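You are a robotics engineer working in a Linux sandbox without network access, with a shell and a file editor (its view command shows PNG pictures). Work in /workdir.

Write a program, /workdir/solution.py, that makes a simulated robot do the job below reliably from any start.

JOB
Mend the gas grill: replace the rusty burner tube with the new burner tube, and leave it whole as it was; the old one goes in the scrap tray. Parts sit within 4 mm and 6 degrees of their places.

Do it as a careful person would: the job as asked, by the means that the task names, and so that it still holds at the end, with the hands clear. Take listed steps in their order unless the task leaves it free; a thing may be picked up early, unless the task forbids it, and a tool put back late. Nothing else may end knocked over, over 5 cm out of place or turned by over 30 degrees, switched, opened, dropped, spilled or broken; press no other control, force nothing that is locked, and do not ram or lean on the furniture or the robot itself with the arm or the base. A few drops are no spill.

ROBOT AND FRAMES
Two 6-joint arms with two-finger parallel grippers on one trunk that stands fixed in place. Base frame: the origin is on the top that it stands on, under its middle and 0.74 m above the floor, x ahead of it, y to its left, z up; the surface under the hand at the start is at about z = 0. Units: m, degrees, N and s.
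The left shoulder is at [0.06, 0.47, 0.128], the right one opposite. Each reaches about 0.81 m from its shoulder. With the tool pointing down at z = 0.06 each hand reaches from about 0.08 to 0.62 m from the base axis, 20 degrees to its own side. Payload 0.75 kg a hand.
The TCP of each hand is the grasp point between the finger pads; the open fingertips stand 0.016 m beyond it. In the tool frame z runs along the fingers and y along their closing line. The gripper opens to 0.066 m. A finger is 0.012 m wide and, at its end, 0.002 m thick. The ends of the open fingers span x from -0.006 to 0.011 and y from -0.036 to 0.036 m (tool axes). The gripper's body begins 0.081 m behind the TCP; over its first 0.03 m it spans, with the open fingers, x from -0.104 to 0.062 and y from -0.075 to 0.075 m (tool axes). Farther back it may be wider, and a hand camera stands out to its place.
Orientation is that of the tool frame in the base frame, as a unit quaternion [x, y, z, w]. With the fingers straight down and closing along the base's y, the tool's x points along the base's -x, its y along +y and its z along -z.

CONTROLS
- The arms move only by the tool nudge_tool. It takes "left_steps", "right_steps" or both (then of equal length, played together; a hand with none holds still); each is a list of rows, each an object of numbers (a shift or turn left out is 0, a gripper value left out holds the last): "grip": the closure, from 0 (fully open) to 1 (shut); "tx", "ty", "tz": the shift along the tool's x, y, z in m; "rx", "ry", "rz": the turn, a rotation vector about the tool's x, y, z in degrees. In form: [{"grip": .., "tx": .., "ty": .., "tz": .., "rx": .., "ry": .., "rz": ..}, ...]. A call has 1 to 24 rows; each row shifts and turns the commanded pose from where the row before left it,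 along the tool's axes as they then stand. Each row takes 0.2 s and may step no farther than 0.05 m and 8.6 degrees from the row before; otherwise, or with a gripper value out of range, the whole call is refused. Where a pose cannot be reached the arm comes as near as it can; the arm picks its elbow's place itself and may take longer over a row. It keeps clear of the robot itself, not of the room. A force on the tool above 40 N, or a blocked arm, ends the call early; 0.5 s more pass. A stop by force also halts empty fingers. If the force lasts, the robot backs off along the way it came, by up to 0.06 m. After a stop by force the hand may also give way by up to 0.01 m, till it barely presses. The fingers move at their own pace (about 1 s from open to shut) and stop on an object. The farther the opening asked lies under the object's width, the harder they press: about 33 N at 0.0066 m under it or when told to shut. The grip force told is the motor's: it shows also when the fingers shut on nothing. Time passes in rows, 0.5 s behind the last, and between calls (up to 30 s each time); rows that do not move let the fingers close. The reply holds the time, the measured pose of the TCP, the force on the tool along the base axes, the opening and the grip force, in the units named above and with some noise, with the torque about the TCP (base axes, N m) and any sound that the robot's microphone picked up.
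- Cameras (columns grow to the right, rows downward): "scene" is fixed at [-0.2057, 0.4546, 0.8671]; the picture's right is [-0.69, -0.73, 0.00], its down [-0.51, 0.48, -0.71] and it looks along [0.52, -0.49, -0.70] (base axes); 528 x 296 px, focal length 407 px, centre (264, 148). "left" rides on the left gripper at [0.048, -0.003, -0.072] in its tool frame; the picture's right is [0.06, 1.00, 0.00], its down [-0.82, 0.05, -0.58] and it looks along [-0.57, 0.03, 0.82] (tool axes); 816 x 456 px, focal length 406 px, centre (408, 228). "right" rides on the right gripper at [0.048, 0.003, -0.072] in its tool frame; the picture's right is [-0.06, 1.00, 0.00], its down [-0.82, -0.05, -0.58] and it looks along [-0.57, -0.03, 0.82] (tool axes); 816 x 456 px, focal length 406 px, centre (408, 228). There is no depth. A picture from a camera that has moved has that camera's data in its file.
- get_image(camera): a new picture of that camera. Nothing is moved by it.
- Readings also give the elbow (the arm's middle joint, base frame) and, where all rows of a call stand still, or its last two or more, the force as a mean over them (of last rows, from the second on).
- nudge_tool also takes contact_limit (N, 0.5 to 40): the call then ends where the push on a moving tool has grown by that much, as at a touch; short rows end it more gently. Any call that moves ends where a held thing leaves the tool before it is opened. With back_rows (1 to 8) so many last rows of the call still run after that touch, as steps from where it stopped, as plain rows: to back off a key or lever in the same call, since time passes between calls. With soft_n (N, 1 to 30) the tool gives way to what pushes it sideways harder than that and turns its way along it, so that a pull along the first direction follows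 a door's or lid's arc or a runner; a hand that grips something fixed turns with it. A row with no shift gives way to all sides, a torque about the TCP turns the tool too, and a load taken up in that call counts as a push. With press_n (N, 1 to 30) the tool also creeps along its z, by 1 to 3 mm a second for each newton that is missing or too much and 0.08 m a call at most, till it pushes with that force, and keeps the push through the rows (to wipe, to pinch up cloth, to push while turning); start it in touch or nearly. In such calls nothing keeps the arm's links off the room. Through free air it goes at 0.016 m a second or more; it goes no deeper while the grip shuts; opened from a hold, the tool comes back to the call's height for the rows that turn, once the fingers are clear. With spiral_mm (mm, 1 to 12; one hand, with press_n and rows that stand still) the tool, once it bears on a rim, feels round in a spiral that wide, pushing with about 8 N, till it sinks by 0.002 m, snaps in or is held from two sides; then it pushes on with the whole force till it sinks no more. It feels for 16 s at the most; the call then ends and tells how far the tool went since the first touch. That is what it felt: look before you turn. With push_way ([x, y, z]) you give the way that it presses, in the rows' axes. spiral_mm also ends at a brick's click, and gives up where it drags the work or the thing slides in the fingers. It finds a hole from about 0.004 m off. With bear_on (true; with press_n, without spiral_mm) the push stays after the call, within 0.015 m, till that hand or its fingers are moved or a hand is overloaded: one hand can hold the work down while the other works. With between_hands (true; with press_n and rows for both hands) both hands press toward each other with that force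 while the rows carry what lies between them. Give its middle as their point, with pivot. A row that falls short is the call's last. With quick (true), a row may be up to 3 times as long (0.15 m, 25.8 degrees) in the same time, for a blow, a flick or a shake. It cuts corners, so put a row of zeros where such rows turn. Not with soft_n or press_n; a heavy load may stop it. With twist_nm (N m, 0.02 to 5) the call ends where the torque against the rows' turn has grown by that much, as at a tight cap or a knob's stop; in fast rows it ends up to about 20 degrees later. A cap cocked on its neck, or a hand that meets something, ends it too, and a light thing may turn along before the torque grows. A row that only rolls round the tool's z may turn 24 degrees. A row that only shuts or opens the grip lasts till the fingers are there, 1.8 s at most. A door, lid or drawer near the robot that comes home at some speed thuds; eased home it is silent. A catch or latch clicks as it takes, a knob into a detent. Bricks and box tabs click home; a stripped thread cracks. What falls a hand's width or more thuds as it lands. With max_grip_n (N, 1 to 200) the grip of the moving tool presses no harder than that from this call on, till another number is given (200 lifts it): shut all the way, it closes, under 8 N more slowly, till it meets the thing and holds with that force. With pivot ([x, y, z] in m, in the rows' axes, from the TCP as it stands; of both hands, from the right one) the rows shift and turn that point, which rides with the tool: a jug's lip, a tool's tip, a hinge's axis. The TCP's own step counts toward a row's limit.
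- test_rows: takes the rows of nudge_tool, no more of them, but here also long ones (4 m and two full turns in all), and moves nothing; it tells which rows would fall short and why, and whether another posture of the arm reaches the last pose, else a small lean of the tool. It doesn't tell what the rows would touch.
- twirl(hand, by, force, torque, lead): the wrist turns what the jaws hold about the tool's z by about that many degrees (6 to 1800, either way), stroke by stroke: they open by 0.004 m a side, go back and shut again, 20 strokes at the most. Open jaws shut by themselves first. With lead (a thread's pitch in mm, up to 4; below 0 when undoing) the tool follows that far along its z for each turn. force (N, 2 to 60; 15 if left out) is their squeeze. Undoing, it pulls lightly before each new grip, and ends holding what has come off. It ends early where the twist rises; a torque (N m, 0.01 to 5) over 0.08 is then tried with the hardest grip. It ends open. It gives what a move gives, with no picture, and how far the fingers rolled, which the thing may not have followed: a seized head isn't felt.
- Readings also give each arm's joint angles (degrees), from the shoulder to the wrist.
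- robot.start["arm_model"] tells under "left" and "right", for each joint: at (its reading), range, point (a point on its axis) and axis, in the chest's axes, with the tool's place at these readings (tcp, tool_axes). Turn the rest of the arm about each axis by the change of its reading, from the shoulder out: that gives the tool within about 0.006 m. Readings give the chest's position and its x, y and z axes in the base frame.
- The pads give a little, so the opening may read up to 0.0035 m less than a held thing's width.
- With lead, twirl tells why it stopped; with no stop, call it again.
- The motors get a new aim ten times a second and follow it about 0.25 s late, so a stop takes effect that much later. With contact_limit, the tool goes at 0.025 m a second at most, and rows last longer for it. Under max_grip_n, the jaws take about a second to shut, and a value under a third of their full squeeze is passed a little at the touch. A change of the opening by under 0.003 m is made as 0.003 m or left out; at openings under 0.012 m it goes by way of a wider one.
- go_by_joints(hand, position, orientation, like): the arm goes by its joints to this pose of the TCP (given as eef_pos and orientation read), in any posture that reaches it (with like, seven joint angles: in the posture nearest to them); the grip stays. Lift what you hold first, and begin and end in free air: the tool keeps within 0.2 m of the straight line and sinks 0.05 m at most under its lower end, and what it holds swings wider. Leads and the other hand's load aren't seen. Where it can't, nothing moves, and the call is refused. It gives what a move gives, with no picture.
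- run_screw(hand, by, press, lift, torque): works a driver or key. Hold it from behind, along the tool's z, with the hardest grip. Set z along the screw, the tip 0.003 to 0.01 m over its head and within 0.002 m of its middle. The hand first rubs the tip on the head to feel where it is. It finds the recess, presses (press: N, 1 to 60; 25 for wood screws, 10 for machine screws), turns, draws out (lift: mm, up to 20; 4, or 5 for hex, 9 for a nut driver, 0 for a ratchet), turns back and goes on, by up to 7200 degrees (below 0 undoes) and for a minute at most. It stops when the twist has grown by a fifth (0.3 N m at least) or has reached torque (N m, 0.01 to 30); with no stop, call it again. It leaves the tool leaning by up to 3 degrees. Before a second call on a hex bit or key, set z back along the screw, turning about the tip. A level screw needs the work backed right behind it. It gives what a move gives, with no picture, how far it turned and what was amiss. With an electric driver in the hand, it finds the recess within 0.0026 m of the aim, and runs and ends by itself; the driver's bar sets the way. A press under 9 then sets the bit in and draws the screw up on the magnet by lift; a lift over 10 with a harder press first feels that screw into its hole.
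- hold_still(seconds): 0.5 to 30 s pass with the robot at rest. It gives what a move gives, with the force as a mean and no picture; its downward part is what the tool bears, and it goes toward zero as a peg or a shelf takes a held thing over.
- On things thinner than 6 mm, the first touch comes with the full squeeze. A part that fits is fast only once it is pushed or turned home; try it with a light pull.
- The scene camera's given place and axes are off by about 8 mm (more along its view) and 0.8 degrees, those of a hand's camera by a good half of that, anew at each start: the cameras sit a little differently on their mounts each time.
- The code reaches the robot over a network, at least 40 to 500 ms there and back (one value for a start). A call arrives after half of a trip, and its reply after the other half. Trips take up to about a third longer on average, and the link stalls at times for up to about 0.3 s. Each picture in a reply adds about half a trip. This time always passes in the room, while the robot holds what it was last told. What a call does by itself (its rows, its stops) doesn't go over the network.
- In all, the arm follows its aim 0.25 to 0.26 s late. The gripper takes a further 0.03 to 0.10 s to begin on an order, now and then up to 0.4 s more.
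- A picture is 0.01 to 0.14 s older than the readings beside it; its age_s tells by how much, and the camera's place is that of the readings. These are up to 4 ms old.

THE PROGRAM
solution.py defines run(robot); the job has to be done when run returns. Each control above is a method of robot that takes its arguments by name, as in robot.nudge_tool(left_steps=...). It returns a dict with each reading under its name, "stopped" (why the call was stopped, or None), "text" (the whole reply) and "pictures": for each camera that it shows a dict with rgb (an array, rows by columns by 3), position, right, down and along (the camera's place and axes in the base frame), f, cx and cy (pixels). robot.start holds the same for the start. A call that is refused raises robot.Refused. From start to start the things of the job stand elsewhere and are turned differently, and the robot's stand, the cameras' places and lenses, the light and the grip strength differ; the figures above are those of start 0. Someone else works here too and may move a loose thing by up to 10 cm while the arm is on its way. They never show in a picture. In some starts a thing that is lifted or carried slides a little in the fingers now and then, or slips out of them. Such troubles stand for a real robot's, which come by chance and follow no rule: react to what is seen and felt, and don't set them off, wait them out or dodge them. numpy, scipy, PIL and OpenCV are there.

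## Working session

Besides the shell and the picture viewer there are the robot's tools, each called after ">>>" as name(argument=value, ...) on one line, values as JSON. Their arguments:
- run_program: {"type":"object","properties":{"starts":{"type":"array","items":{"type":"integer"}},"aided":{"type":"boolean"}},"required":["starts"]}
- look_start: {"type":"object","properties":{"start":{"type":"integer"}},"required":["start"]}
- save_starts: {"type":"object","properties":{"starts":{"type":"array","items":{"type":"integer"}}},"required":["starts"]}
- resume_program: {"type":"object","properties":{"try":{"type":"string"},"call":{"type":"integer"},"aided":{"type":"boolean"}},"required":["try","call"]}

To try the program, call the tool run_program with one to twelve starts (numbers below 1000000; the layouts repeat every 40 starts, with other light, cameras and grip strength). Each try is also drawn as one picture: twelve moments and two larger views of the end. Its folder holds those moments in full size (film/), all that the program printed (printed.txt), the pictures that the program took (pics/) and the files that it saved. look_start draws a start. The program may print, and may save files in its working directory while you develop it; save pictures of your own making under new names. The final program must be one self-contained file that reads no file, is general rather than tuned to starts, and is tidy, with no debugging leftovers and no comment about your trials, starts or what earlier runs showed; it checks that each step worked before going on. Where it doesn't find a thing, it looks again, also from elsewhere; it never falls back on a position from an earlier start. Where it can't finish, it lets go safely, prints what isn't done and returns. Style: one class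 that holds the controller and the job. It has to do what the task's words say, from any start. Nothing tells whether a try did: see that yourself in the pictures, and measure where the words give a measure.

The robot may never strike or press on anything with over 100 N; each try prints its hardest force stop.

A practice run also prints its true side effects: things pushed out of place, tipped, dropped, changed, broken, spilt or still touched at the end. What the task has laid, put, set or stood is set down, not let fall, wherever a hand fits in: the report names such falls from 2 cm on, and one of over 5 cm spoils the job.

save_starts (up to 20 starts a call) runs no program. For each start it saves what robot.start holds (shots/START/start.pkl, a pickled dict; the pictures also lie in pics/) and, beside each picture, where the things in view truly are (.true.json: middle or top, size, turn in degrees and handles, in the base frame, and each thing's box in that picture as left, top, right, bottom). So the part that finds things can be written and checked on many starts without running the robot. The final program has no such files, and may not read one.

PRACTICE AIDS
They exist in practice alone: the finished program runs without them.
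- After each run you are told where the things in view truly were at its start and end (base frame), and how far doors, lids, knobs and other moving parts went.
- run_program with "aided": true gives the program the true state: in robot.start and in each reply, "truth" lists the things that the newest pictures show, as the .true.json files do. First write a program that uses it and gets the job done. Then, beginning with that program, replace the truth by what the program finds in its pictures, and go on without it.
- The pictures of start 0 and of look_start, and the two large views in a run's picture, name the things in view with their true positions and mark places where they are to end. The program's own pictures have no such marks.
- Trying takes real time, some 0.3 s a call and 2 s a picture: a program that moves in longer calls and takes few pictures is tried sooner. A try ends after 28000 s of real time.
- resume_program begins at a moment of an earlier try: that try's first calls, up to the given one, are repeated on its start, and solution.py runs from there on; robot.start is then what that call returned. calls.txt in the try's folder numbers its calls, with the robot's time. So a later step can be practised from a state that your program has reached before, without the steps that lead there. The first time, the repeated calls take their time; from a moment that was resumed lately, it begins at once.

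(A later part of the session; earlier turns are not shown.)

```bash
cd /workdir; cat src/25_plan.py
```

```text
# ---------------------------------------------------------------- planning

LONGEST_REACH = 0.599
WIDEST_WAIST = 75.7
CARRY_HEIGHT = 0.146
STRAIGHT_RISE = 0.03
LEANS = (0, 4, 8, 12, 16, 20)
IMPOSSIBLE = 30
HANDOVER_COST = 2.5
MOST_SKEW = 6
SEAT, TABLE, TRAY, ASIDE, UPRIGHT = "seat", "table", "tray", "aside", "upright"
MAP_CENTRE, MAP_HALF, MAP_CELL = np.array([0.3, 0.0]), 0.8, 0.005
MAP_SHAPE = (2 * round(MAP_HALF / MAP_CELL) + 1,) * 2
MAP_LEVELS = (0.034, 0.114, 0.134)
WORKSPACE = (shift(0.4), (0.45, 0.67, 1))


def wrist_of(arm, tools):
    return tools[..., :3, 3] - WRIST_TO_TCP * tools[..., :3, 2] - arm.shoulder


def spare_swing(arm, wrist):
    """How far the arm may still swing toward the trunk."""
    bearing = np.degrees(np.arctan2(wrist[..., 1], wrist[..., 0]))
    return WIDEST_WAIST + arm.side * (bearing + arm.offset[0])


def within_reach(arm, pose):
    """The pose, shifted on its level as far as the arm's length and the trunk demand."""
    wrist = wrist_of(arm, pose)
    radius = np.sqrt(max(LONGEST_REACH ** 2 - wrist[2] ** 2, 0.01))
    back = turn("z", arm.side * max(-spare_swing(arm, wrist), 0))[:2, :2]
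    return shift(*back @ wrist[:2] * min(radius / norm(wrist[:2]), 1) - wrist[:2]) @ pose


def polar(arm, point):
    """Bearing and level distance of a point from a shoulder."""
    x, y = np.asarray(point)[:2] - arm.shoulder[:2]
    return np.degrees(np.arctan2(y, x)), np.hypot(x, y)


def arc(arm, start, goal):
    """Poses that swing round the shoulder, drawing in and rising early, reaching out late."""
    q0, q1 = inverse(arm, start), inverse(arm, goal)
    spin = (q0[0] - q1[0]) + (q1[5] - q0[5])
    rest = goal[:3, :3] @ start[:3, :3].T @ turn("z", -spin)[:3, :3]
    spin += np.degrees(np.arctan2(rest[1, 0] - rest[0, 1], rest[0, 0] + rest[1, 1]))
    lean = to_vector(inv(turn("z", spin) @ start) @ goal)[3:]
    (b0, r0), (b1, r1) = polar(arm, start[:3, 3]), polar(arm, goal[:3, 3])
    z0, z1 = start[2, 3], goal[2, 3]
    inner, upper = min(r0, r1, 0.55 - 0.003 * min(abs(b1 - b0), 50)), max(z0, z1)
    length = np.radians(abs(b1 - b0)) * inner + 1.5 * (r0 + r1 - 2 * inner + abs(z1 - z0))
    count = 2 + int(max(length / 0.022, (abs(spin) + np.degrees(norm(lean))) / 4.2))
    poses = []
    for t in np.sin(np.arange(1, count) / count * np.pi / 2) ** 2:
        early, late = (1 - t) ** 3, t ** 3
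        pose = turn("z", t * spin) @ start @ from_vector(np.r_[0, 0, 0, t * lean])
        pose[:3, 3] = (flat(*arm.shoulder[:2], b0 + t * (b1 - b0))
                       @ shift(inner + early * (r0 - inner) + late * (r1 - inner), 0,
                               upper + early * (z0 - upper) + late * (z1 - upper)))[:3, 3]
        poses.append(within_reach(arm, pose))
    return np.array(poses + [goal])


def lifted(arm, part, poses, lean, rise=None):
    """The part on its way up from poses, by default at the height where it is carried.

    Once free of its seat it is brought level, moves midway between the walls and leans, so that
    the wrist comes nearer to the shoulder.
    """
    top = np.maximum(CARRY_HEIGHT - poses[..., 2, 3], STRAIGHT_RISE + 0.01)
    rise = top if rise is None else np.minimum(rise, top)
    free = np.clip((rise - STRAIGHT_RISE) / (top - STRAIGHT_RISE), 0, 1)
    slope = np.degrees(np.arcsin(poses[..., 2, 1]))
    poses = poses @ turn("y", -free * roll_of(poses)) @ turn("x", -free * slope)
    away = np.einsum("...i,...ij->...j", poses[..., :2, 3] - arm.shoulder[:2], poses[..., :2, :2])
    angle = lean * free / norm(away, axis=-1)
    pitch, roll = np.clip(angle * away[..., 1], -10, 10), -angle * away[..., 0]
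    dip = np.radians(part.size[1] * np.abs(pitch) + part.size[0] * np.abs(roll))
    middle = shift(0, np.interp(rise - STRAIGHT_RISE, (0, 0.02), (0, -part.offcentre)), part.size[2] / 2)
    return (shift(z=rise + dip) @ poses @ middle @ turn("x", pitch) @ turn("y", roll)
            @ shift(z=-part.size[2] / 2))


def stretch(arm, tools):
    """A cost that rises as the arm straightens or nears the trunk, and steeply where it cannot go."""
    wrist = wrist_of(arm, tools)
    reach, spare = norm(wrist, axis=-1), spare_swing(arm, wrist)
    return (np.maximum(10 * reach - 5, 0) ** 2 + 3000 * np.maximum(reach - LONGEST_REACH, 0)
            + np.maximum(1 - spare / 3, 0) / 2 + 30 * np.maximum(-spare, 0))


def lift_costs(arm, part, poses, grasps):
    """For each lean, pose and grasp, what it costs to lift the part."""
    return np.array([stretch(arm, lifted(arm, part, poses, lean)[..., None, :, :] @ grasps) + lean / 25
                     for lean in LEANS])


def gripper_points(spread):
    """Points on the fingers, the camera and the underside of the gripper, in the tool's frame."""
    half = [(0.003, spread / 2 + 0.002, 0.016), (0.01, spread / 2 + 0.015, -0.015),
            (0, spread / 2 + 0.042, -0.05), (0.07, 0.022, -0.062), (0.062, 0.02, -0.081),
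            (-0.104, 0.02, -0.081)] + [(x, 0.075, -0.077) for x in (-0.104, -0.05, 0.005, 0.062)]
    return np.vstack([half, np.array(half) * (1, -1, 1)])


def body_points(spread, behind):
    points = gripper_points(spread)
    return points[points[:, 2] < -behind]


def slanted(tool, poses):
    """The poses over a tool, shifted so that near it fingers that lean sideways follow their faces."""
    x, y, z = tool[:3, 1]
    aside = np.interp(poses[..., 2, 3] - tool[2, 3], (0, 0.03, 0.09), (0, 0.03, 0)) * z / (z * z - 1)
    return shift(aside * x, aside * y) @ poses


def cramping(grill, tools, spread):
    """What it costs for the hand to come near the walls of the open half of the grill."""
    tools = inv(grill @ shift(HALF_PITCH)) @ tools
    x, y, z = np.moveaxis(apply(tools, body_points(spread, 0)), -1, 0)
    room = np.maximum(z - RIM[2], np.minimum(0.08 - np.abs(x), 0.114 - np.abs(y))).min(-1)
    camera_low = np.abs(tools[..., 2, 0]) > 0.44
    return np.interp(room, (-0.003, 0, 0.002), (IMPOSSIBLE, 1, 0)) + IMPOSSIBLE * camera_low


def way_back(part):
    """The sign of the turn that rolls a part toward lying upright."""
    return -np.sign(wrapped(part.roll))


def reluctance(part, arm):
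    """For each grasp, how awkward it is; it is dearer for an arm that has failed with its like."""
    return part.awkward + sum(2.0 * ((part.grasps * grasp)[:, :3, :3].sum((1, 2)) > 2.97)
                              for failed, grasp in part.failures if failed is arm)


def map_cells(points):
    cells = np.round((points[..., :2] - MAP_CENTRE + MAP_HALF) / MAP_CELL).astype(np.int32)
    return np.clip(cells, 0, MAP_SHAPE[0] - 1)


def footprints(boxes, above=0.0):
    """A map of the table that is 1 under the boxes that stand taller than above."""
    covered = np.zeros(MAP_SHAPE, np.uint8)
    for pose, size in boxes:
        corners = apply(pose, box_corners(size))
        if corners[:, 2].max() > above:
            cv2.fillConvexPoly(covered, cv2.convexHull(map_cells(corners)), 1)
    return covered


def bare_table(views, boxes):
    """A map of the table between the boxes, and beyond them where a view shows its plain colour."""
    between = np.zeros(MAP_SHAPE, np.uint8)
    corners = [apply(pose, box_corners(np.add(size, 0.02))) for pose, size in boxes]
    cv2.fillConvexPoly(between, cv2.convexHull(map_cells(np.vstack(corners))), 1)
    x, y = np.meshgrid(*(np.linspace(c - MAP_HALF, c + MAP_HALF, MAP_SHAPE[0]) for c in MAP_CENTRE))
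    bare, square = between.copy(), np.ones((5, 5))
    for view in views:
        for points in corners[len(ROBOT_BOXES):]:
            hide(view, points)
        rgb, shown = top_view(view, MAP_CENTRE, MAP_HALF, 0, MAP_CELL)
        r, g, b = np.moveaxis(np.log(cv2.medianBlur(rgb, 3) + 8.0), -1, 0)
        colour = np.dstack([g / 0.45, (r - g) / 0.05, (b - g) / 0.05])
        shown &= np.hypot(x - view.pose[0, 3], y - view.pose[1, 3]) < 0.5
        surely = shown & ((between > 0) | (np.hypot(x - view.pose[0, 3], y - view.pose[1, 3]) < 0.2))
        if surely.sum() > 200:
            plain = shown & (np.abs(colour - np.median(colour[surely], axis=0)).max(-1) < 1)
            bare |= cv2.morphologyEx(plain.astype(np.uint8), cv2.MORPH_OPEN, square)
    bare = cv2.erode(cv2.morphologyEx(bare, cv2.MORPH_CLOSE, square), np.ones((9, 9)))
    return (bare | between) & footprints([WORKSPACE]) > 0


def crowding_map(boxes, bare):
    """For each level over the table, what it costs to be near the boxes or off the bare table."""
    doubtful = cv2.GaussianBlur(1 - bare.astype(np.float32), (0, 0), 0.015 / MAP_CELL)
    layers = []
    for level, weight in zip((0,) + MAP_LEVELS, (4, 2, 2, 1.5)):
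        room = cv2.distanceTransform(1 - footprints(boxes, level), cv2.DIST_L2, 5) * MAP_CELL
        layers.append(np.interp(room, (0, 0.005, 0.012, 0.025, 0.05), (30, 6, 1.5, 0.4, 0))
                      + weight * doubtful ** 2)
    return np.array(layers)


def crowding(costs, points):
    cells = map_cells(points)
    met = costs[np.searchsorted(MAP_LEVELS, points[..., 2]), cells[..., 1], cells[..., 0]]
    return met.max(-1) + met.mean(-1)


def effort(arm, part, poses, grasps, costs):
    """For each pose and grasp, what it costs to take or set the part there.

    costs is a crowding map, or None within the grill.
    """
    tools = poses[:, None] @ grasps
    q = inverse(arm, tools)
    beyond = np.maximum(JOINT_LOW + 8 - q, q - JOINT_HIGH + 8).clip(0)
    beyond[..., 2] *= q[..., 2] > 90
    total = (stretch(arm, raised(tools, STRAIGHT_RISE)) + beyond.sum(-1) + (q[..., 5] / 250) ** 2
             + lift_costs(arm, part, poses, grasps).min(0))
    if costs is None:
        return total + stretch(arm, tools)
    return total + crowding(costs, apply(tools, gripper_points(part.spread)))


def table_spots(part, arms, costs, count):
    """Roomy places for the part on the table that all these arms may reach, and their costs."""
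    x, y = (a.ravel() for a in np.meshgrid(np.arange(0, 0.7, 0.015), np.arange(-0.7, 0.7, 0.015)))
    wrists = [wrist_of(arm, shift(x, y)) for arm in arms]
    radii = np.array([norm(wrist[:, :2], axis=1) for wrist in wrists])
    spare = np.array([spare_swing(arm, wrist) for arm, wrist in zip(arms, wrists)])
    remote = (np.maximum(10 * radii - 5, 0) ** 2 + np.maximum(-spare / 6, 0) ** 2).sum(0)
    near = (radii.min(0) > 0.25) & (remote < 5)
    poses = (shift(x[near], y[near])[:, None] @ turn("z", np.arange(0, 360, 15))).reshape(-1, 4, 4)
    crowded = crowding(costs, apply(poses, part.outline))
    luck = 2.5 * np.random.default_rng(0).random(len(poses))
    best = np.argsort(crowded + remote[near].repeat(24) + luck)[:count]
    return poses[best], crowded[best]


def over(container, size, pose):
    """Whether the middle of a thing lies within the outline of a container."""
    return bool((np.abs((inv(container) @ pose)[:2, 3]) < size[:2]).all())


def best_lean(arm, part, pose, grasp):
    return LEANS[lift_costs(arm, part, pose, grasp[None]).argmin()]


def cheapest(arm, part, poses, grasps, total, costs, place):
    """Of the moves with the least total, the best one when its way through the air counts too."""
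    ways = []
    for index in np.argsort(total, axis=None)[:120:8]:
        i, j = np.unravel_index(index, total.shape)
        if ways and total[i, j] > min(way.cost for way in ways):
            break
        path = arc(arm, *(lifted(arm, part, pose, best_lean(arm, part, pose, grasps[j])) @ grasps[j]
                          for pose in (part.pose, poses[i])))
        points = np.vstack([gripper_points(part.width), apply(inv(grasps[j]), part.outline)])
        ways.append(SimpleNamespace(cost=total[i, j] + crowding(costs, apply(path, points)).max(),
                                    arm=arm, grasp=grasps[j], goal=poses[i], place=place))
    return min(ways, key=lambda way: way.cost)
```

```bash
cd /workdir; cat src/30_control.py
```

```text
# ---------------------------------------------------------------- the controller and the job

GRILL_VIEWS = ((0.30, 0, 5), (0.24, 60, 0), (0.25, -60, 0), (0.22, 0, 22),
               (0.27, 30, 10), (0.27, -30, 10), (0.22, 0, 0))
PUSH = np.array([1, 2, 3, 4, 5, 6, 7, 8, 9, 9, 8, 7, 6, 5, 4, 3]) / 1000
ROW_KEYS = ("tx", "ty", "tz", "rx", "ry", "rz")


class Lost(Exception):
    """The part is no longer in the fingers; the argument is about where the TCP was as it fell."""


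class Stuck(Exception):
    """The job cannot go on."""


class GrillRepair:
    """Drives both arms through the repair, guided by the cameras."""

    def __init__(self, robot):
        self.robot = robot
        self.reply = robot.start
        self.fresh = True
        self.arms = self.left, self.right = make_arm("left"), make_arm("right")
        for arm in self.arms:
            camera = make_view(robot.start["pictures"][arm.name]).pose
            arm.eye = arm.stated_eye = inv(read_pose(robot.start, arm)) @ camera
        self.grill, self.grill_seen = None, True
        self.bare = np.zeros(MAP_SHAPE, bool)
        self.tray = make_tray()
        self.grate, self.shield = make_grate(), make_shield()
        self.old, self.new = make_tube("rusty tube", RUST), make_tube("new tube", STEEL)
        self.parts = [self.grate, self.shield, self.old, self.new]
        self.todo = [(self.grate, TABLE), (self.shield, TABLE), (self.old, TRAY), (self.new, SEAT),
                     (self.shield, SEAT), (self.grate, SEAT)]

    # ------------------------------------------------------------ moving

    def joints(self, arm):
        """The joints' readings; those of the right arm count in mirror image."""
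        angles = np.array(self.reply[arm.name + "_joint angles"])[[0, 1, 3, 4, 5, 6]]
        return angles * (arm.side, 1, 1, arm.side, 1, arm.side)

    def tool(self, arm):
        """Where the TCP truly is."""
        return forward(arm, inverse(arm, read_pose(self.reply, arm)) + arm.offset)

    def opening(self, arm):
        return self.reply[arm.name + "_opening"]

    def take_in(self, reply):
        """Keep a reply; what a joint has moved by is no longer lead of its command."""
        before = [self.joints(arm) for arm in self.arms]
        self.reply, self.fresh = reply, True
        for arm, angles in zip(self.arms, before):
            arm.lead -= self.joints(arm) - angles

    def refresh(self):
        if not self.fresh:
            self.take_in(self.robot.hold_still(seconds=0.5))

    def follow(self, arm, poses, touching=False):
        """Lead the TCP through true poses; return whether the move ran to its end.

        Friction makes each joint trail its command by its play, so the command leads by as
        much. Lead and play are estimated from the free moves.
        """
        self.refresh()
        start = self.joints(arm)
        aims, side, mark = [start + arm.lead], np.zeros(6), start
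        for q in inverse(arm, np.array(poses)) - arm.offset:
            moves = np.abs(q - mark) > 0.07
            side, mark = np.where(moves, np.sign(q - mark), side), np.where(moves, q, mark)
            aims.append(q + np.where(side, side * arm.play, 0.7 * np.clip(arm.lead, -arm.play, arm.play)))
        commanded = list(forward(arm, np.array(aims + aims[-1:])))
        rows = []
        for a, b in zip(commanded, commanded[1:]):
            v = to_vector(inv(a) @ b)
            parts = 1 + int(max(norm(v[:3]) / 0.045, norm(v[3:]) / 0.14))
            steps = [from_vector(v * k / parts) for k in range(parts + 1)]
            for c, d in zip(steps, steps[1:]):
                v = to_vector(inv(c) @ d)
                rows.append(dict(zip(ROW_KEYS, np.r_[v[:3], np.degrees(v[3:])].tolist())))
        arm.lead = aims[-1] - start
        for batch in np.array_split(rows, 1 + (len(rows) - 1) // 24):
            self.take_in(self.robot.nudge_tool(**{arm.name + "_steps": list(batch)}))
            if self.reply["stopped"] or "short" in self.reply["text"]:
                arm.lead[:] = 0
                arm.doubt[:, 0, 0] = 1
                self.grill_seen &= "force" not in str(self.reply["stopped"])
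                return False
        if not touching:
            self.learn_play(arm, side, self.joints(arm) - start)
        return True

    @staticmethod
    def learn_play(arm, side, travelled):
        """A Kalman step for each joint: one that has been moving leads by just its play."""
        for j, doubt in enumerate(arm.doubt):
            doubt += np.diag([0.03 ** 2 + (0.02 * np.abs(travelled).max()) ** 2, 0.01 ** 2])
            if side[j] * travelled[j] > 0.15 or side[j] * arm.lead[j] > arm.play[j]:
                slope = np.array([1, -side[j]])
                gain = doubt @ slope / (slope @ doubt @ slope + 0.15 ** 2)
                change = gain * (arm.lead[j] - side[j] * arm.play[j])
                arm.lead[j] -= change[0]
                arm.play[j] = np.clip(arm.play[j] - change[1], 0.4 * USUAL_PLAY[j], 1.6 * USUAL_PLAY[j])
                doubt -= np.outer(gain, slope @ doubt)

    def glide(self, arm, goal, step=0.004, touching=False):
        """Go to goal in a straight line."""
        self.refresh()
        start = self.tool(arm)
        v = to_vector(inv(start) @ goal)
        count = 2 + int(max(norm(v[:3]) / step, np.degrees(norm(v[3:])) / 3))
        return self.follow(arm, [start @ from_vector(v * k / count) for k in range(1, count + 1)],
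                           touching)

    def settle(self, arm, goal, level=0.0007, height=0.0015):
        """Glide to goal and correct until the TCP is within the given distances of it."""
        for _ in range(6):
            if not self.glide(arm, goal):
                return False
            miss = self.tool(arm)[:3, 3] - goal[:3, 3]
            if norm(miss[:2]) < level and abs(miss[2]) < height and gap(self.tool(arm), goal)[1] < 0.5:
                break
        return True

    def swing(self, arm, goal):
        self.refresh()
        return self.follow(arm, arc(arm, self.tool(arm), goal))

    def set_opening(self, arm, opening):
        row = {"grip": float(np.clip(1 - opening / FULL_OPENING, 0, 1))}
        self.take_in(self.robot.nudge_tool(**{arm.name + "_steps": [row]}))

    def fold(self, arm, bearing=0.0, pitch=0.0):
        """Draw the arm in, high over the table; bearing counts toward the other arm."""
        goal = (flat(*arm.shoulder[:2], -bearing * arm.side)
                @ shift(0.22, 0, 0.29) @ pointing_down(0, pitch))
        distance, angle = gap(self.tool(arm), goal)
        if distance > 0.03 or angle > 8:
            self.swing(arm, goal)

    def make_room(self, arm):
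        self.fold(self.right if arm is self.left else self.left)

    def nearer_arm(self, y):
        return self.left if y > 0 else self.right

    # ------------------------------------------------------------ looking

    def picture(self, camera):
        self.fresh = False
        return make_view(self.robot.get_image(camera=camera)["pictures"][camera])

    def look(self, arm):
        """A new view from a hand, with the camera's true pose and the fingers marked as hidden."""
        view = self.picture(arm.name)
        view.arm, view.joints = arm, inverse(arm, view.pose @ inv(arm.stated_eye))
        self.place_view(view)
        hide_fingers(view, self.opening(arm))
        return view

    def look_at(self, arm, target, height, around=0.0, pitch=0.0):
        self.make_room(arm)
        self.swing(arm, self.viewpoint(arm, np.array(target), height, around, pitch))
        return self.look(arm)

    @staticmethod
    def place_view(view):
        view.tool = forward(view.arm, view.joints + view.arm.offset)
        view.pose = view.tool @ view.arm.eye

    @staticmethod
    def viewpoint(arm, target, height, around, pitch):
        """A TCP pose at the given height whose camera has the target before it."""
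        ahead = (height + 0.072 - target[2]) * np.tan(np.radians(27 + pitch)) - 0.048
        bearing, radius = polar(arm, target)
        place = flat(*target[:2], bearing + around) @ shift(-min(ahead, radius - 0.2), 0, height)
        for _ in range(3):
            x, y = target[:2] - place[:2, 3]
            facing = np.degrees(np.arctan2(y, x)) if ahead < radius - 0.2 else bearing + around
            place = within_reach(arm, shift(*place[:3, 3]) @ pointing_down(facing, pitch))
        return place

    # ------------------------------------------------------------ calibrating

    def find_own_fingers(self, arm):
        """Learn from the outline of its fingers how a camera sits on the hand.

        A fit that is less than clear has to be confirmed before another background.
        """
        eyes = []
        for bearing, pitch in product((0, 25, -20, 50), (-12, 5)):
            self.fold(arm, bearing, pitch)
            view = self.look(arm)
            view.hidden[:] = 0
            result = best_fit(view, finger_edges(self.opening(arm)), view.tool, view.pose,
                              (0.005, 0.005, 0.009, 0.4, 0.4, 0.4), (30, 15, 8, 4, 3), 100)
            eye = inv(result.pose) @ view.pose
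            if result.share > (0.66 if any(gap(eye, other)[0] < 0.0007 for other in eyes) else 0.86):
                arm.eye = eye
                return
            eyes.append(eye)
        raise Stuck(f"the {arm.name} camera does not make out its own fingers")

    def spy_grill(self):
        """A rough place of the grill, from the scene camera or else from a hand's."""
        view = self.picture("scene")
        poses = scan(view, WHOLE_GRILL[::3], 0, np.array([0.35, 0.0]), 0.4, np.arange(-180, 0, 3), 4,
                     cell=0.004, slack=0)
        result = max((fit(view, WHOLE_GRILL, p, p, (0.01, 0.01, 0.008, 0.8, 0.8, 3), (3, 2, 2))
                      for p in poses), key=lambda r: r.merit)
        if result.share > 0.3:
            return flattened(result.pose)
        for y in (0.1, -0.1, 0.35, -0.35):
            view = self.look_at(self.nearer_arm(y), (0.35, y, RIM[2]), 0.3)
            pose = sight_grill(view, WHOLE_GRILL, flat(0.35, y, -90))
            if pose is not None:
                return flattened(pose)
        raise Stuck("the grill is nowhere to be seen")

    def solve_calibration(self, sightings, eyes):
        """Fit the joints' offsets, the cameras' mounts and the grill's place to the sightings."""
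        scale = np.r_[[0.001] * 3, np.radians([0.25] * 3)]
        mount = np.r_[[0.0007] * 3, np.radians([0.25] * 3)]

        def misses(v):
            grill = flat(*v[24:])
            return np.array([
                to_vector(inv(grill @ inv(seen)) @ forward(arm, q + v[12 * i:12 * i + 6])
                          @ eyes[i] @ from_vector(v[12 * i + 6:12 * i + 12] * mount)) / scale
                for arm, q, seen in sightings for i in [int(arm is self.right)]])

        prior = np.tile([1 / 3] * 6 + [1] * 6, 2)
        v = least_squares(lambda v: np.r_[misses(v).ravel(), v[:24] * prior],
                          np.r_[np.zeros(24), self.grill[:2, 3], yaw_of(self.grill)]).x
        for arm, eye, values in zip(self.arms, eyes, v[:24].reshape(2, 12)):
            arm.offset, arm.eye = values[:6], eye @ from_vector(values[6:] * mount)
        self.grill = flat(*v[24:])

    def calibrate(self):
        """Look at the grill from several sides with each hand, to learn the joints' errors."""
        for arm in self.arms:
            self.find_own_fingers(arm)
        eyes = [arm.eye for arm in self.arms]
        self.grill = self.spy_grill()
        views, sightings = [], []
        for arm in self.arms:
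            count = 0
            for height, around, pitch in GRILL_VIEWS:
                view = self.look_at(arm, raised(self.grill, RIM[2])[:3, 3], height, around, pitch)
                pose = sight_grill(view, WHOLE_GRILL, self.grill)
                if pose is not None:
                    self.grill = self.grill if views else flattened(pose)
                    views.append(view)
                    sightings.append((arm, view.joints, inv(view.pose) @ pose))
                    self.solve_calibration(sightings, eyes)
                    count += 1
                if count == 4:
                    break
            if count < 2:
                raise Stuck(f"the {arm.name} camera does not make out the grill")
        for view in views:
            self.place_view(view)
        return views
```

```bash
cd /workdir; cat src/35_find.py src/40_choose.py
```

```text
    # ------------------------------------------------------------ finding things

    def survey(self, views):
        """Find the rusty side of the grill, the tray, the new tube and the bare table."""
        rust = [sum(rustiness(view, self.grill @ turn("z", yaw) @ self.old.seat).sum() for view in views)
                for yaw in (0, 180)]
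        if max(rust) < 2 * min(rust) + 20:
            raise Stuck("no burner tube stands out as the rusty one")
        self.grill = self.grill @ turn("z", 180 * np.argmax(rust))
        for part in (self.grate, self.shield, self.old):
            part.pose, part.seen = self.grill @ part.seat, True
        around = []
        for arm in reversed(self.arms):
            self.make_room(arm)
            for bearing in (65, 25, -15):
                self.fold(arm, bearing, 6)
                around.append(self.look(arm))
        for thing in (self.tray, self.new):
            if not any(self.recognise(view, thing, (view.tool @ shift(-0.13, 0, 0.29))[:3, 3], 0.3)
                       for view in around):
                self.search(thing)
        self.bare = bare_table(views + around, self.boxes())

    def in_grill(self, pose):
        return over(self.grill, RIM, pose)

    def looks_right(self, view, thing, result):
        """Whether a fit is good, and shows that very thing rather than its like."""
        pose, roll = levelled(thing, result.pose)
        strange = roll and not expected(thing, result.pose, (0.02, 10))
        if result.share + 0.18 * expected(thing, result.pose) < 0.6 or result.hits < (100 if strange else 38):
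            return False
        if thing is self.tray:
            return share_of(yellowness(view, pose)) > 0.5
        if not possible(self.grill, thing, result.pose):
            return False
        if thing is self.new and strange and share_of(gleam(view, pose)) < 0.6:
            return False
        if thing is self.old or thing is self.new:
            return (len(colours_at(view, apply(pose, TUBE_ENDS))) > 0
                    and (share_of(rustiness(view, pose)) > 0.4) == (thing is self.old))
        return True

    def recognise(self, view, thing, centre, half, rolls=None):
        """Find a thing in a view, up to half from centre; keep its pose and tell if it was there."""
        beside = SimpleNamespace(**{**vars(view), "hidden": view.hidden.copy()})
        hide(beside, apply(self.grill, box_corners(GRILL_BOXES[0])))
        poses, levels = [] if thing.pose is None else [thing.pose @ rolled(thing.roll)], [0, 0.015]
        if thing is not self.tray and norm(centre[:2] - self.grill[:2, 3]) < 0.25:
            poses += list(self.grill @ thing.seat @ turn("z", (0, 180)))
            levels[1:1] = thing.seat[2, 3], RIM[2]
        for z in levels:
            poses += guess_poses(view if z > 0.03 else beside, thing, z, centre, half,
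                                 rolls or [resting(thing)])
            results = [track(view if self.in_grill(pose) else beside, thing, pose, pose,
                             (0.003, 0.003, 0.003, 1.5, 2, 1.5)) for pose in poses]
            poses, results = [], [result for result in results if self.looks_right(view, thing, result)]
            thing.seen = bool(results)
            if thing.seen:
                note_pose(thing, max(results, key=lambda r: r.merit + 8 * expected(thing, r.pose)).pose)
                break
        return thing.seen

    def locate(self, views, part, poses):
        """Keep the one of the poses that suits all the views best; tell if two of them bear it out."""
        fits = [[track(view, part, pose, pose, (0.002, 0.003, 0.002, 1.5, 3, 1.5)) for view in views]
                for pose in poses]
        for results in sorted(fits, key=lambda results: -sum(r.merit for r in results)):
            results = [r for view, r in zip(views, results) if self.looks_right(view, part, r)]
            part.seen = len(results) > 1
            if part.seen:
                note_pose(part, max(results, key=lambda r: r.merit).pose)
                break
        return part.seen

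    def search_round(self, thing):
        """Look from three sides where a thing was last; a part may have tumbled into any pose."""
        last, views, poses = thing.pose @ rolled(thing.roll), [], []
        target = np.r_[last[:2, 3], 0.1 * self.in_grill(last)]
        for around in (0, 55, -55):
            views.append(self.look_at(self.nearer_arm(target[1]), target, 0.24, around))
            if around and thing is not self.tray:
                continue
            if self.recognise(views[-1], thing, target, 0.2, thing.rests):
                if thing is self.tray or expected(thing, last, (0.02, 10)):
                    return True
                poses.append(thing.pose @ rolled(thing.roll))
                note_pose(thing, last)
        return thing is not self.tray and self.locate(
            views, thing, poses + guess_tumbled(views, self.grill, thing, last))

    def search(self, thing):
        """Look for a thing round where it was last, and then all over the table."""
        if thing.pose is not None and self.search_round(thing):
            return
        rolls = None if thing.pose is None else thing.rests
        for y, x in product((-0.15, -0.4, 0.15, 0.4), (0.4, 0.2)):
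            target = np.array([x, y, 0.1 * self.in_grill(shift(x, y))])
            if self.recognise(self.look_at(self.nearer_arm(y), target, 0.24), thing, target, 0.2, rolls):
                return
        raise Stuck(f"the {thing.name} is nowhere to be seen")

    def search_grill(self):
        """Look whether the grill has been shifted; what lies in it has gone along."""
        for height, around, pitch in GRILL_VIEWS:
            view = self.look_at(self.nearer_arm(self.grill[1, 3]), raised(self.grill, RIM[2])[:3, 3],
                                height, around, pitch)
            pose = sight_grill(view, OTHER_HALF, self.grill)
            if pose is not None:
                pose = flattened(pose @ shift(z=RIM[2]))
                if np.greater(gap(pose, self.grill), (0.003, 0.7)).any():
                    for part in self.parts:
                        if self.in_grill(part.pose):
                            part.pose = pose @ inv(self.grill) @ part.pose
                    self.grill = pose
                self.grill_seen = True
                return
        raise Stuck("the grill is no longer to be seen")

    def grill_stays(self, view):
        """Whether what shows of the grill past a held part is where it should be."""
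        result = best_fit(view, OTHER_HALF, self.grill, raised(self.grill, RIM[2]),
                          (0.002, 0.002, 0.002, 0.4, 0.4, 0.5), reaches_for(view, view.tool, 0.004), 5)
        return result.share > 0.2

    def tray_stays(self, view):
        """Whether what shows of the tray past a held part is where it should be."""
        pose = self.tray.pose
        result = track(view, self.tray, pose, pose, (0.003, 0.003, 0.002, 1, 1, 1.5))
        return result.share > 0.4 and (~yellowness(view, result.pose)).sum() < 8

    def see_in_hand(self, part):
        """Measure how the part lies in the fingers; return the view, with the part as hidden."""
        view = self.look(part.way.arm)
        pose = track_in_hand(view, part)
        part.seen = pose is not None
        if part.seen:
            hold(part, inv(view.tool) @ pose)
        part.pose = view.tool @ part.held
        for solid in part.solids:
            hide(view, apply(part.pose, solid))
        return view

    # ------------------------------------------------------------ choosing a way

    def boxes(self, *leave_out, fittings=True):
        """What stands on the table, each thing as poses and sizes of boxes."""
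        names = [thing.name for thing in leave_out]
        things = [thing for thing in self.parts + [self.tray]
                  if thing.pose is not None and thing.name not in names]
        return (ROBOT_BOXES + [(self.grill, size) for size in GRILL_BOXES[:None if fittings else 1]]
                + [(thing.pose, thing.size) for thing in things])

    def surroundings(self, part, pose):
        """The crowding map for a hand that works on the part at pose; None within the grill.

        Low things are light, so at need a fingertip may nudge them aside.
        """
        if self.in_grill(pose):
            return None
        in_tray = over(self.tray.pose, self.tray.size, pose)
        costs = crowding_map(self.boxes(part, self.tray if in_tray else part), self.bare)
        costs[0] = np.minimum(costs[0], np.maximum(costs[1], 7))
        return costs

    def efforts(self, arm, part, poses):
        """For poses that lie near each other and all grasps, what it costs to take or set the part."""
        costs = self.surroundings(part, poses[0])
        total = effort(arm, part, poses, part.grasps, costs)
        if costs is None:
            return total + cramping(self.grill, poses[:, None] @ part.grasps, part.spread)
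        cells = map_cells(apply(poses, part.outline))
        covered = footprints([(self.grill, size) for size in GRILL_BOXES])[cells[..., 1], cells[..., 0]]
        return total + IMPOSSIBLE * (covered.any(-1) & (poses[:, 2, 3] < 0.03))[:, None]

    def takes(self, arm, part):
        """For each grasp, what it costs to take the part where it lies."""
        return self.efforts(arm, part, part.pose[None])[0] + reluctance(part, arm)

    def parking(self, arm, part, costs, count):
        """Places on the table and their costs; those ahead of the shoulder are out of the way."""
        poses, crowded = table_spots(part, [arm], costs, count)
        x, y = (poses[:, :2, 3] - arm.shoulder[:2]).T
        return poses, crowded + 4 * np.maximum(np.abs(y) - 0.05, 0) + 3 * np.maximum(x - 0.3, 0)

    def goals(self, arm, part, place, costs):
        """Poses that put the part in its place, and their costs for each grasp."""
        if place == TABLE:
            poses, extra = self.parking(arm, part, costs, 1000)
            return poses, effort(arm, part, poses, part.grasps, costs) + extra[:, None]
        if place == UPRIGHT:
            poses, extra = self.parking(arm, part, costs, 3000)
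            angle, aside = way_back(part) * part.righting, way_back(part) * np.sum(part.nudges, 0)[1]
            grasps = raised(rolled(angle) @ part.grasps, sag(part, rolled(part.roll + angle)))
            too_low = apply(grasps, body_points(part.spread, 0.03))[..., 2].min(-1) < 0.014
            total = np.max([effort(arm, part, poses, shift(x) @ grasps, costs) for x in (0, aside)], axis=0)
            return poses, total + extra[:, None] + IMPOSSIBLE * too_low
        if place == SEAT:
            poses = (self.grill @ part.seat)[None]
            return poses, self.efforts(arm, part, poses)
        x, askew, yaw = np.array(list(product((-0.02, 0, 0.02), (-6, 0, 6), (0, 180)))).T
        poses = flattened(self.tray.pose) @ shift(x, 0, 0.004) @ turn("z", askew + yaw)
        return poses, self.efforts(arm, part, poses) + ((x / 0.02) ** 2 + (askew / 8) ** 2)[:, None]

    def plan(self, part, place):
        """The next move of the part: straight to its place, or to where it can be taken anew."""
        costs = crowding_map(self.boxes(part), self.bare)
        takes, sets, ways = {}, {}, []
        for arm in self.arms:
            takes[arm.name] = self.takes(arm, part)
            poses, sets[arm.name] = self.goals(arm, part, place, costs)
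            ways.append(cheapest(arm, part, poses, part.grasps, takes[arm.name] + sets[arm.name],
                                 costs, place))
        easiest = min(take.min() for take in takes.values())
        if easiest > 4 and abs(part.pose[2, 3]) < 0.01 and not self.lies_at(part, TRAY):
            drag = self.plan_drag(part)
            if drag.cost + HANDOVER_COST < easiest:
                return drag
        for first, second in product(self.arms, self.arms):
            onward = sets[second.name].min(0) + reluctance(part, second) + HANDOVER_COST
            if takes[first.name].min() + onward.min() + 1 < min(way.cost for way in ways):
                poses, extra = table_spots(part, (first, second), costs, 1500)
                extra += (effort(second, part, poses, part.grasps, costs) + onward).min(1)
                total = (takes[first.name] + effort(first, part, poses, part.grasps, costs)
                         + extra[:, None])
                ways.append(cheapest(first, part, poses, part.grasps, total, costs, TABLE))
        return min(ways, key=lambda way: way.cost)

    def plan_drag(self, part):
        """A grasp anywhere on the part, to slide it over the table to where it can be lifted."""
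        costs = crowding_map(self.boxes(part), self.bare)
        x, y = np.array([(x, y) for x, y in product(np.arange(-5, 6) * 0.02, repeat=2)
                         if 0.01 < np.hypot(x, y) < 0.11]).T
        poses = shift(x, y) @ part.pose
        extra = np.min([effort(arm, part, poses, part.grasps, costs) + reluctance(part, arm)
                        for arm in self.arms], axis=(0, 2))
        extra += (crowding(costs, apply(poses, part.outline)) + 10 * np.hypot(x, y)
                  + crowding(crowding_map(self.boxes(part, fittings=False), self.bare),
                             apply(shift(x / 2, y / 2) @ part.pose, part.outline)) / 4)
        drags = np.array([shift(*handle) @ grasp for handle in part.handles for grasp in part.grasps])
        awkward = (np.resize(part.awkward, len(drags)) / 2 + 10 * norm(drags[:, :2, 3], axis=1)
                   + IMPOSSIBLE * (np.abs(drags[:, 1, 3]) > 0.105))
        ways = []
        for arm in self.arms:
            total = effort(arm, part, np.array([part.pose, *poses]), drags, costs)
            total = (total[0] + total[1:]) / 2 + awkward + extra[:, None]
            i, j = np.unravel_index(total.argmin(), total.shape)
            ways.append(SimpleNamespace(cost=total[i, j], arm=arm, grasp=drags[j], goal=poses[i],
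                                        place=ASIDE))
        return min(ways, key=lambda way: way.cost)

    def plan_retreat(self, part):
        """A way to the table for a part that is in the hand already."""
        arm, grasps = part.way.arm, part.way.grasp[None]
        costs = crowding_map(self.boxes(part), self.bare)
        poses, extra = self.parking(arm, part, costs, 20000)
        total = effort(arm, part, poses, grasps, costs) + extra[:, None]
        return cheapest(arm, part, poses, grasps, total, costs, TABLE)

    def choose(self, part, place):
        """Pick the grip that suits how the part lies, and plan its next move toward the place."""
        def ease(grip):
            trial = SimpleNamespace(**{**vars(part), **grip})
            return min(self.takes(arm, trial).min() for arm in self.arms)

        if part is self.grate:
            on_twin = self.in_grill(part.pose) and (inv(self.grill) @ part.pose)[0, 3] < 0.03
            vars(part).update(bar_grip(0.006 if on_twin else 0.012))
        if part is self.shield:
            vars(part).update(eave_grip(part.roll) if part.roll else min(rail_grip(), plate_grip(), key=ease))
        if part.roll and (place == SEAT or part is self.shield):
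            return self.plan(part, UPRIGHT)
        return self.plan(part, place if part.seats else TABLE)

    @staticmethod
    def shun(part):
        part.failures.append((part.way.arm, part.way.grasp))
```

```bash
cd /workdir; cat src/45_job.py src/50_run.py; cat dev/x6.py dev/x5.py
```

```text
    # ------------------------------------------------------------ taking a part

    @staticmethod
    def shaft(part, pose, grasp, start=None, end=None):
        """TCP poses that move the part from start to end above pose; None is the carrying height."""
        top = max(CARRY_HEIGHT - pose[2, 3], STRAIGHT_RISE + 0.01)
        start, end = (top if rise is None else rise for rise in (start, end))
        steps = np.sin(np.linspace(0, np.pi / 2, 4 + int(abs(end - start) / 0.007))[1:]) ** 2
        lean = best_lean(part.way.arm, part, pose, grasp)
        return lifted(part.way.arm, part, pose, lean, start + steps * (end - start)) @ grasp

    def above(self, part, pose, grasp):
        return self.shaft(part, pose, grasp)[-1]

    def approach(self, part, grasp, start=None, end=None):
        """The shaft over a part that lies still, for open fingers."""
        return slanted(part.pose @ grasp, self.shaft(part, part.pose, grasp, start, end))

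    def withdraw(self, part):
        """Stop pressing, open the fingers just clear of the part and draw them up."""
        arm = part.way.arm
        self.refresh()
        self.glide(arm, self.tool(arm), touching=True)
        self.set_opening(arm, part.spread)
        part.held = None
        self.follow(arm, self.approach(part, inv(part.pose) @ self.tool(arm), 0))
        self.set_opening(arm, FULL_OPENING)

    def still_there(self, part):
        """Look whether the part lies about where the hand expects it."""
        before, roll = part.pose, part.roll
        if (self.recognise(self.look(part.way.arm), part, before[:3, 3], 0.12)
                and np.less(gap(before @ rolled(roll), part.pose @ rolled(part.roll)), (0.013, 8)).all()):
            return True
        self.grill_seen &= not self.in_grill(before)
        if not part.seen:
            self.shun(part)
        return False

    def grip(self, part):
        """From just over the part, bring the fingers round it and shut them; tell if they hold it."""
        arm, tool = part.way.arm, part.pose @ part.way.grasp
        if not (self.settle(arm, slanted(tool, raised(tool, STRAIGHT_RISE - 0.005)), 0.0015, 0.004)
                and self.settle(arm, tool, 0.001, 0.0012) and gap(self.tool(arm), tool)[0] < 0.004):
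            return False
        hold(part, inv(self.tool(arm)) @ part.pose)
        part.lay = part.pose
        self.set_opening(arm, 0)
        return abs(self.opening(arm) - part.width) < 0.004

    def take(self, part):
        """Go to the part, looking at it from high and from low, and grip it; tell if that worked."""
        arm, grasp = part.way.arm, part.way.grasp
        self.make_room(arm)
        if not self.swing(arm, self.above(part, part.pose, grasp)):
            self.shun(part)
            return False
        if not self.still_there(part):
            return False
        self.set_opening(arm, part.spread)
        way_up = self.approach(part, grasp, STRAIGHT_RISE)
        arrived = self.follow(arm, self.approach(part, grasp, None, STRAIGHT_RISE))
        if arrived and not self.still_there(part):
            self.follow(arm, way_up)
            self.set_opening(arm, FULL_OPENING)
            return False
        if arrived and self.grip(part):
            return True
        self.shun(part)
        self.withdraw(part)
        return False

    def lift(self, part):
        """Raise the gripped part to the carrying height, or lower it again if it catches; tell which."""
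        self.see_in_hand(part)
        part.lay = part.pose
        if part.untouched and sits(part, self.grill @ part.seat, 0.004, 0.0055):
            for user in (self.old, self.new) if part is self.old else (part,):
                user.seat = inv(self.grill) @ raised(flattened(part.lay), part.lay[2, 3])
        part.untouched = False
        arm, grasp = part.way.arm, inv(part.held)
        stages = part.stages if self.in_grill(part.lay) else ()
        if (all(self.settle(arm, raised(part.lay, rise) @ grasp, 0.001, 0.003) for rise in stages)
                and self.carry(part, self.shaft(part, part.lay, grasp, max(stages, default=0)))):
            self.see_in_hand(part)
            self.settle(arm, self.above(part, part.lay, part.aloft), 0.003, 0.003)
            self.check_hold(part)
            return True
        self.check_hold(part)
        self.shun(part)
        self.glide(arm, part.lay @ grasp, touching=True)
        return False

    def holds(self, part):
        return (self.opening(part.way.arm) > 0.7 * part.width
                and "left the tool" not in str(self.reply["stopped"]))

    def check_hold(self, part):
        if not self.holds(part):
            raise Lost(self.tool(part.way.arm))

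    def carry(self, part, poses, touching=False):
        """Follow poses with the held part; a loss is felt only a few steps after it."""
        arrived = self.follow(part.way.arm, poses, touching)
        if not self.holds(part):
            reached = norm((np.array(poses) - self.tool(part.way.arm))[:, :3, 3], axis=1).argmin()
            raise Lost(poses[max(reached - 3, 0)])
        return arrived

    # ------------------------------------------------------------ putting a part down

    def drag(self, part):
        arm = part.way.arm
        self.glide(arm, raised(part.way.goal, 0.001) @ part.grasp, touching=True)
        part.pose = self.tool(arm) @ part.held

    @staticmethod
    def turn_over(part):
        """From here on, handle the held part as it is to be set down: rolled toward upright."""
        angle = way_back(part) * part.righting
        part.roll = wrapped(part.roll + angle)
        part.way.grasp = rolled(angle) @ part.way.grasp
        hold(part, part.held @ rolled(-angle))

    def tip(self, part):
        """Loosen the fingers and draw them aside, so that the part rolls on toward upright."""
        arm = part.way.arm
        for opening, aside in part.nudges:
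            self.set_opening(arm, opening)
            self.glide(arm, shift(*part.pose[:3, 0] * way_back(part) * aside) @ self.tool(arm))

    def bring_over(self, part, goal):
        """Swing the held part over goal; return whether it got there."""
        arm = part.way.arm
        self.refresh()
        return any(self.carry(part, arc(arm, self.tool(arm), self.above(part, goal, part.aloft)))
                   for _ in range(2))

    def set_down(self, part, goal):
        """Lower the part onto the table or into the tray; return whether it got there."""
        arm = part.way.arm
        if not self.carry(part, self.shaft(part, goal, part.aloft, None, 0.015)):
            return False
        self.see_in_hand(part)
        lowest = raised(goal, sag(part, rolled(part.roll)) - 0.001)
        self.glide(arm, lowest @ part.grasp, 0.003, touching=True)
        part.pose = self.tool(arm) @ inv(part.grasp)
        return part.pose[2, 3] < lowest[2, 3] + 0.013

    def slide_in(self, part, goal):
        """Lower the grate into its pocket; return whether it sits.

        Where it lands on a wall, it is pushed toward its low side, which the other wall stops.
        """
        arm, aim = part.way.arm, np.zeros(3)
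        for _ in range(5):
            for rise in (part.entry, 0.015, 0.011, -0.001):
                self.glide(arm, shift(*aim) @ raised(goal, rise) @ part.grasp, 0.002, touching=rise < 0)
            for pushes_left in (2, 1, 0):
                seated, height = self.feels_seated(part, goal), part.pose[2, 3] - goal[2, 3]
                if seated and height < 0.0025:
                    return True
                lean = (part.pose[:3, 2] - goal[:3, 2]) * (1, 1, 0)
                downhill = lean / (norm(lean) + 0.001)
                if not (pushes_left and part.seen and height < 0.006 and sits(part, goal, 0.012, 0.012)):
                    break
                pressed = raised(self.tool(arm), -height - 0.001)
                self.carry(part, [shift(*downhill * push) @ pressed for push in PUSH], True)
            aim += 0.0015 * downhill
            self.glide(arm, raised(self.tool(arm), STRAIGHT_RISE))
            if not self.well_held(part):
                break
        return False

    def fit_in(self, part, goal):
        """Lower the part onto its supports, feeling round for them; return whether it sits."""
        arm = part.way.arm
        circle = [shift(0.003 * np.cos(a), 0.003 * np.sin(a)) for a in np.linspace(0, 4 * np.pi, 19)]
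        for x, y in ((0, 0), (0, 0.002), (0, -0.002), (0.002, 0), (-0.002, 0)):
            if not self.settle(arm, goal @ shift(x, y, part.entry) @ part.grasp, 0.0007, 0.002):
                break
            self.glide(arm, goal @ shift(x, y, -0.003) @ part.grasp, 0.002, touching=True)
            if self.feels_seated(part, goal):
                return True
            self.carry(part, raised(goal, -0.004) @ np.array(circle + [shift()] * 2) @ part.grasp, True)
            if self.feels_seated(part, goal):
                return True
            self.glide(arm, raised(self.tool(arm), STRAIGHT_RISE))
            if not self.well_held(part):
                break
        self.check_hold(part)
        return False

    def feels_seated(self, part, goal):
        self.check_hold(part)
        self.see_in_hand(part)
        return part.seen and sits(part, goal, 0.0055)

    def well_held(self, part):
        self.check_hold(part)
        self.see_in_hand(part)
        return part.seen and part.skew < MOST_SKEW

    def seat(self, part, goal):
        """From above its seat, lower the part into it; return whether it may be let go."""
        self.settle(part.way.arm, self.above(part, goal, part.aloft), 0.001, 0.003)
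        return (self.carry(part, self.shaft(part, goal, part.aloft, None, STRAIGHT_RISE))
                and self.well_held(part)
                and (self.slide_in if part is self.grate else self.fit_in)(part, goal))

    def lay_down(self, part):
        """From above the goal of its way, lower the part to it; return whether it rests there."""
        view, goal = self.see_in_hand(part), part.way.goal
        if part.way.place == SEAT:
            self.grill_seen = self.grill_stays(view) and part.skew < MOST_SKEW and self.seat(part, goal)
            return self.grill_seen
        if part.way.place == TRAY:
            self.tray.seen = self.tray_stays(view) and self.set_down(part, goal)
            return self.tray.seen
        return self.set_down(part, goal)

    def put(self, part):
        """Carry the held part to the goal of its way and set it there, or else on the table."""
        for _ in range(4):
            if self.bring_over(part, part.way.goal) and self.lay_down(part):
                return
            if part.way.place == TABLE:
                self.bare &= footprints([(part.way.goal, part.size)]) == 0
            self.shun(part)
            part.pose = self.tool(part.way.arm) @ inv(part.aloft)
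            if part.pose[2, 3] < CARRY_HEIGHT - 0.008:
                self.carry(part, self.shaft(part, part.pose, part.aloft, 0))
            part.way = self.plan_retreat(part)
        raise Stuck(f"the {part.name} cannot be set down")

    # ------------------------------------------------------------ the job

    def lies_at(self, part, place):
        if place == SEAT:
            return not part.roll and sits(part, self.grill @ part.seat, 0.0035)
        if place == TRAY:
            return all(over(self.tray.pose, self.tray.size, shift(*corner))
                       for corner in apply(part.pose, part.corners)) and part.pose[2, 3] < 0.012
        return part.pose[2, 3] < 0.02 and not self.in_grill(part.pose)

    def move(self, part):
        """Take the part along its way, and look where it has got to."""
        arm = part.way.arm
        if not self.take(part):
            return
        try:
            if part.way.place == ASIDE:
                self.drag(part)
            elif self.lift(part):
                if part.way.place == UPRIGHT:
                    self.turn_over(part)
                self.put(part)
                if part.way.place == UPRIGHT:
                    self.tip(part)
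        except Lost as loss:
            part.pose, part.seen = self.tool(arm) @ inv(part.grasp), False
            self.withdraw(part)
            fall = loss.args[0] @ inv(part.grasp)
            part.pose = fall if norm(fall[:2, 3] - part.lay[:2, 3]) > 0.03 else part.lay
        else:
            self.withdraw(part)
            part.roll = resting(part)
            self.recognise(self.look(arm), part, part.pose[:3, 3], 0.12)
        self.tray.seen &= not over(self.tray.pose, self.tray.size, part.pose)

    def bring(self, part, place):
        """Move a part until it is seen to lie in its place."""
        for _ in range(18):
            if not self.grill_seen:
                self.search_grill()
            for thing in (self.tray, part):
                if not thing.seen:
                    self.search(thing)
            if self.lies_at(part, place):
                return
            part.way = self.choose(part, place)
            if part.way.cost > IMPOSSIBLE:
                raise Stuck(f"no arm can bring the {part.name} to the {place}")
            self.move(part)
        raise Stuck(f"the {part.name} does not get to the {place}")

    def mend(self):
        for arm in self.arms:
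            self.fold(arm)
        self.survey(self.calibrate())
        while self.todo:
            part, place = self.todo[0]
            if place == TRAY and self.in_grill(part.pose) and self.plan(part, TRAY).cost > 7:
                # The way to the tray is cramped; there is more room once the new tube is in.
                self.todo[:2] = (part, TABLE), self.todo[1], (part, TRAY)
            else:
                self.bring(part, place)
                self.todo.pop(0)

    def stand_clear(self):
        """Put back what a hand still holds, and draw both arms in."""
        for part in self.parts:
            if part.held is not None:
                with suppress(Lost):
                    self.bring_over(part, part.lay)
                    self.set_down(part, part.lay)
                self.withdraw(part)
        for arm in self.arms:
            self.fold(arm)


def run(robot):
    job = GrillRepair(robot)
    try:
        job.mend()
    except (Stuck, robot.Refused, np.linalg.LinAlgError) as trouble:
        print(f"Stopped: {trouble}.")
        print("Not done:", ", ".join(f"{part.name} to the {place}" for part, place in job.todo))
    with suppress(robot.Refused):
        job.stand_clear()

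class Exp(Dev):
    """Practice only: lays parts over on the table, to exercise the righting."""
    upset=0
    def put(s,p):
        if not s.upset: return super().put(p)
        arm,goal=p.way.arm,p.way.goal; s.bring_over(p,goal)
        if p is s.shield: opts=[raised(goal,0.055)@rolled(a)@p.grasp for a in (72,-72)]
        else: opts=[raised(goal,0.012)@rolled(a)@p.grasp for a in (45,-45)]
        costs=crowding_map(s.boxes(p),s.bare)
        def cost(T):
            q=inverse(arm,T); return np.maximum(JOINT_LOW+8-q,q-JOINT_HIGH+8).clip(0).sum()+stretch(arm,T)+crowding(costs,apply(T,np.vstack([gripper_points(0.06),[(0,0,-0.2)]])))
        T=min(opts,key=cost); s.say('UPSET cost',cost(T)); s.upset=0
        s.glide(arm,raised(T,0.08)); s.glide(arm,T); s.set_opening(arm,FULL_OPENING); s.glide(arm,T@shift(z=-0.05)); s.glide(arm,raised(s.tool(arm),0.1))
        s.note('UPSET'); raise Lost(T)
    def tip(s,p):
        s.see_in_hand(p); super().tip(p)
    def mend(s):
        for arm in s.arms: s.fold(arm)
        s.survey(s.calibrate())
        s.bring(s.grate,TABLE); s.bring(s.shield,TABLE); p=s.shield
        for k in range(3):
            s.upset=1; vars(p).update(rail_grip()); p.way=s.plan(p,TABLE); s.move(p); s.upset=0
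            for j in range(6):
                if not p.seen: s.search(p)
                s.note('roll%.0f'%p.roll)
                if not p.roll: break
                p.way=s.choose(p,SEAT); s.move(p)
            if p.roll: break
        p=s.new; sg=1 if int(s.grill[0,3]*1000)%2 else -1
        global way_back
        keep=way_back
        for k in range(2):
            way_back=lambda part: sg
            for j in range(3):
                if not p.seen: s.search(p)
                if p.roll: break
                p.way=s.plan(p,UPRIGHT); s.move(p)
            way_back=keep; sg=-sg
            for j in range(4):
                if not p.seen: s.search(p)
                s.note('troll%.0f'%p.roll)
                if not p.roll: break
                p.way=s.plan(p,UPRIGHT); s.move(p)

class Exp(Dev):
    """Practice only: lets each part go somewhere over the grill, to exercise the recovery."""
    drop=False; extra=False
    def bring_over(s,p,goal):
        if s.drop:
            arm=p.way.arm; s.refresh()
            path=arc(arm,s.tool(arm),s.above(p,goal,p.aloft))
            c=(path@inv(p.aloft))[:,:3,3]; d=norm(c[:,:2]-(s.grill@p.seat)[:2,3],axis=1)
            ok=np.flatnonzero((d>0.012)&(d<0.17))
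            if len(ok):
                s.drop=False
                want=s.rng.uniform(0.015,0.16); i=ok[np.abs(d[ok]-want).argmin()]
                s.carry(p,list(path[:i+1]))
                s.set_opening(arm,p.spread)
                s.say('DROP',p.name,'d %.3f'%d[i],dif(s.grill@p.seat,alike(p,s.tool(arm)@inv(p.grasp),s.grill@p.seat))); s.note('DROP '+p.name[:3]); s.dropped=True
                raise Lost(s.tool(arm))
        return super().bring_over(p,goal)
    def move(s,p):
        s.dropped=False
        super().move(p)
        if s.dropped and s.extra:
            x,y=p.pose[:2,3]; target=np.array([x,y,0.1*s.in_grill(shift(x,y))])
            for around in (55,-55,0): s.look_at(s.nearer_arm(y),target,0.24,around)
            ts=[t for t in s.robot.truth or [] if t['name']==NAMES[p.name] and 'centre' in t]
            ts=[t for t in ts if not (t['tilt']==0 and abs((inv(s.grill)@np.r_[t['centre'],1])[0]+0.084)<0.02 and abs(t['centre'][2]-p.seat[2,3]-p.size[2]/2)<0.004)]
            for t in ts: s.say('LANDED',p.name,((inv(s.grill@shift(0.084))@np.r_[t['centre'],1])[:3]*1e3).round(),'yaw %.0f'%((t['yaw']-yaw_of(s.grill)+90)%180-90),'tilt',t['tilt'],t['foot_top_z'])
    def mend(s):
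        for arm in s.arms: s.fold(arm)
        s.survey(s.calibrate())
        s.rng=np.random.default_rng(int(s.grill[0,3]*1e7))
        for p,place in s.plan_list():
            s.drop=True
            try: s.bring(p,place); s.note('ok')
            except Stuck as e:
                s.note('STUCK'); s.say('STUCK',e); s.drop=False; s.stand_clear()
                if p is not s.new and s.in_grill(p.pose): break
    def plan_list(s):
        return [(s.grate,TABLE),(s.shield,TABLE),(s.old,TRAY),(s.new,SEAT),(s.shield,SEAT),(s.shield,TABLE),(s.shield,SEAT),(s.grate,SEAT)]
```

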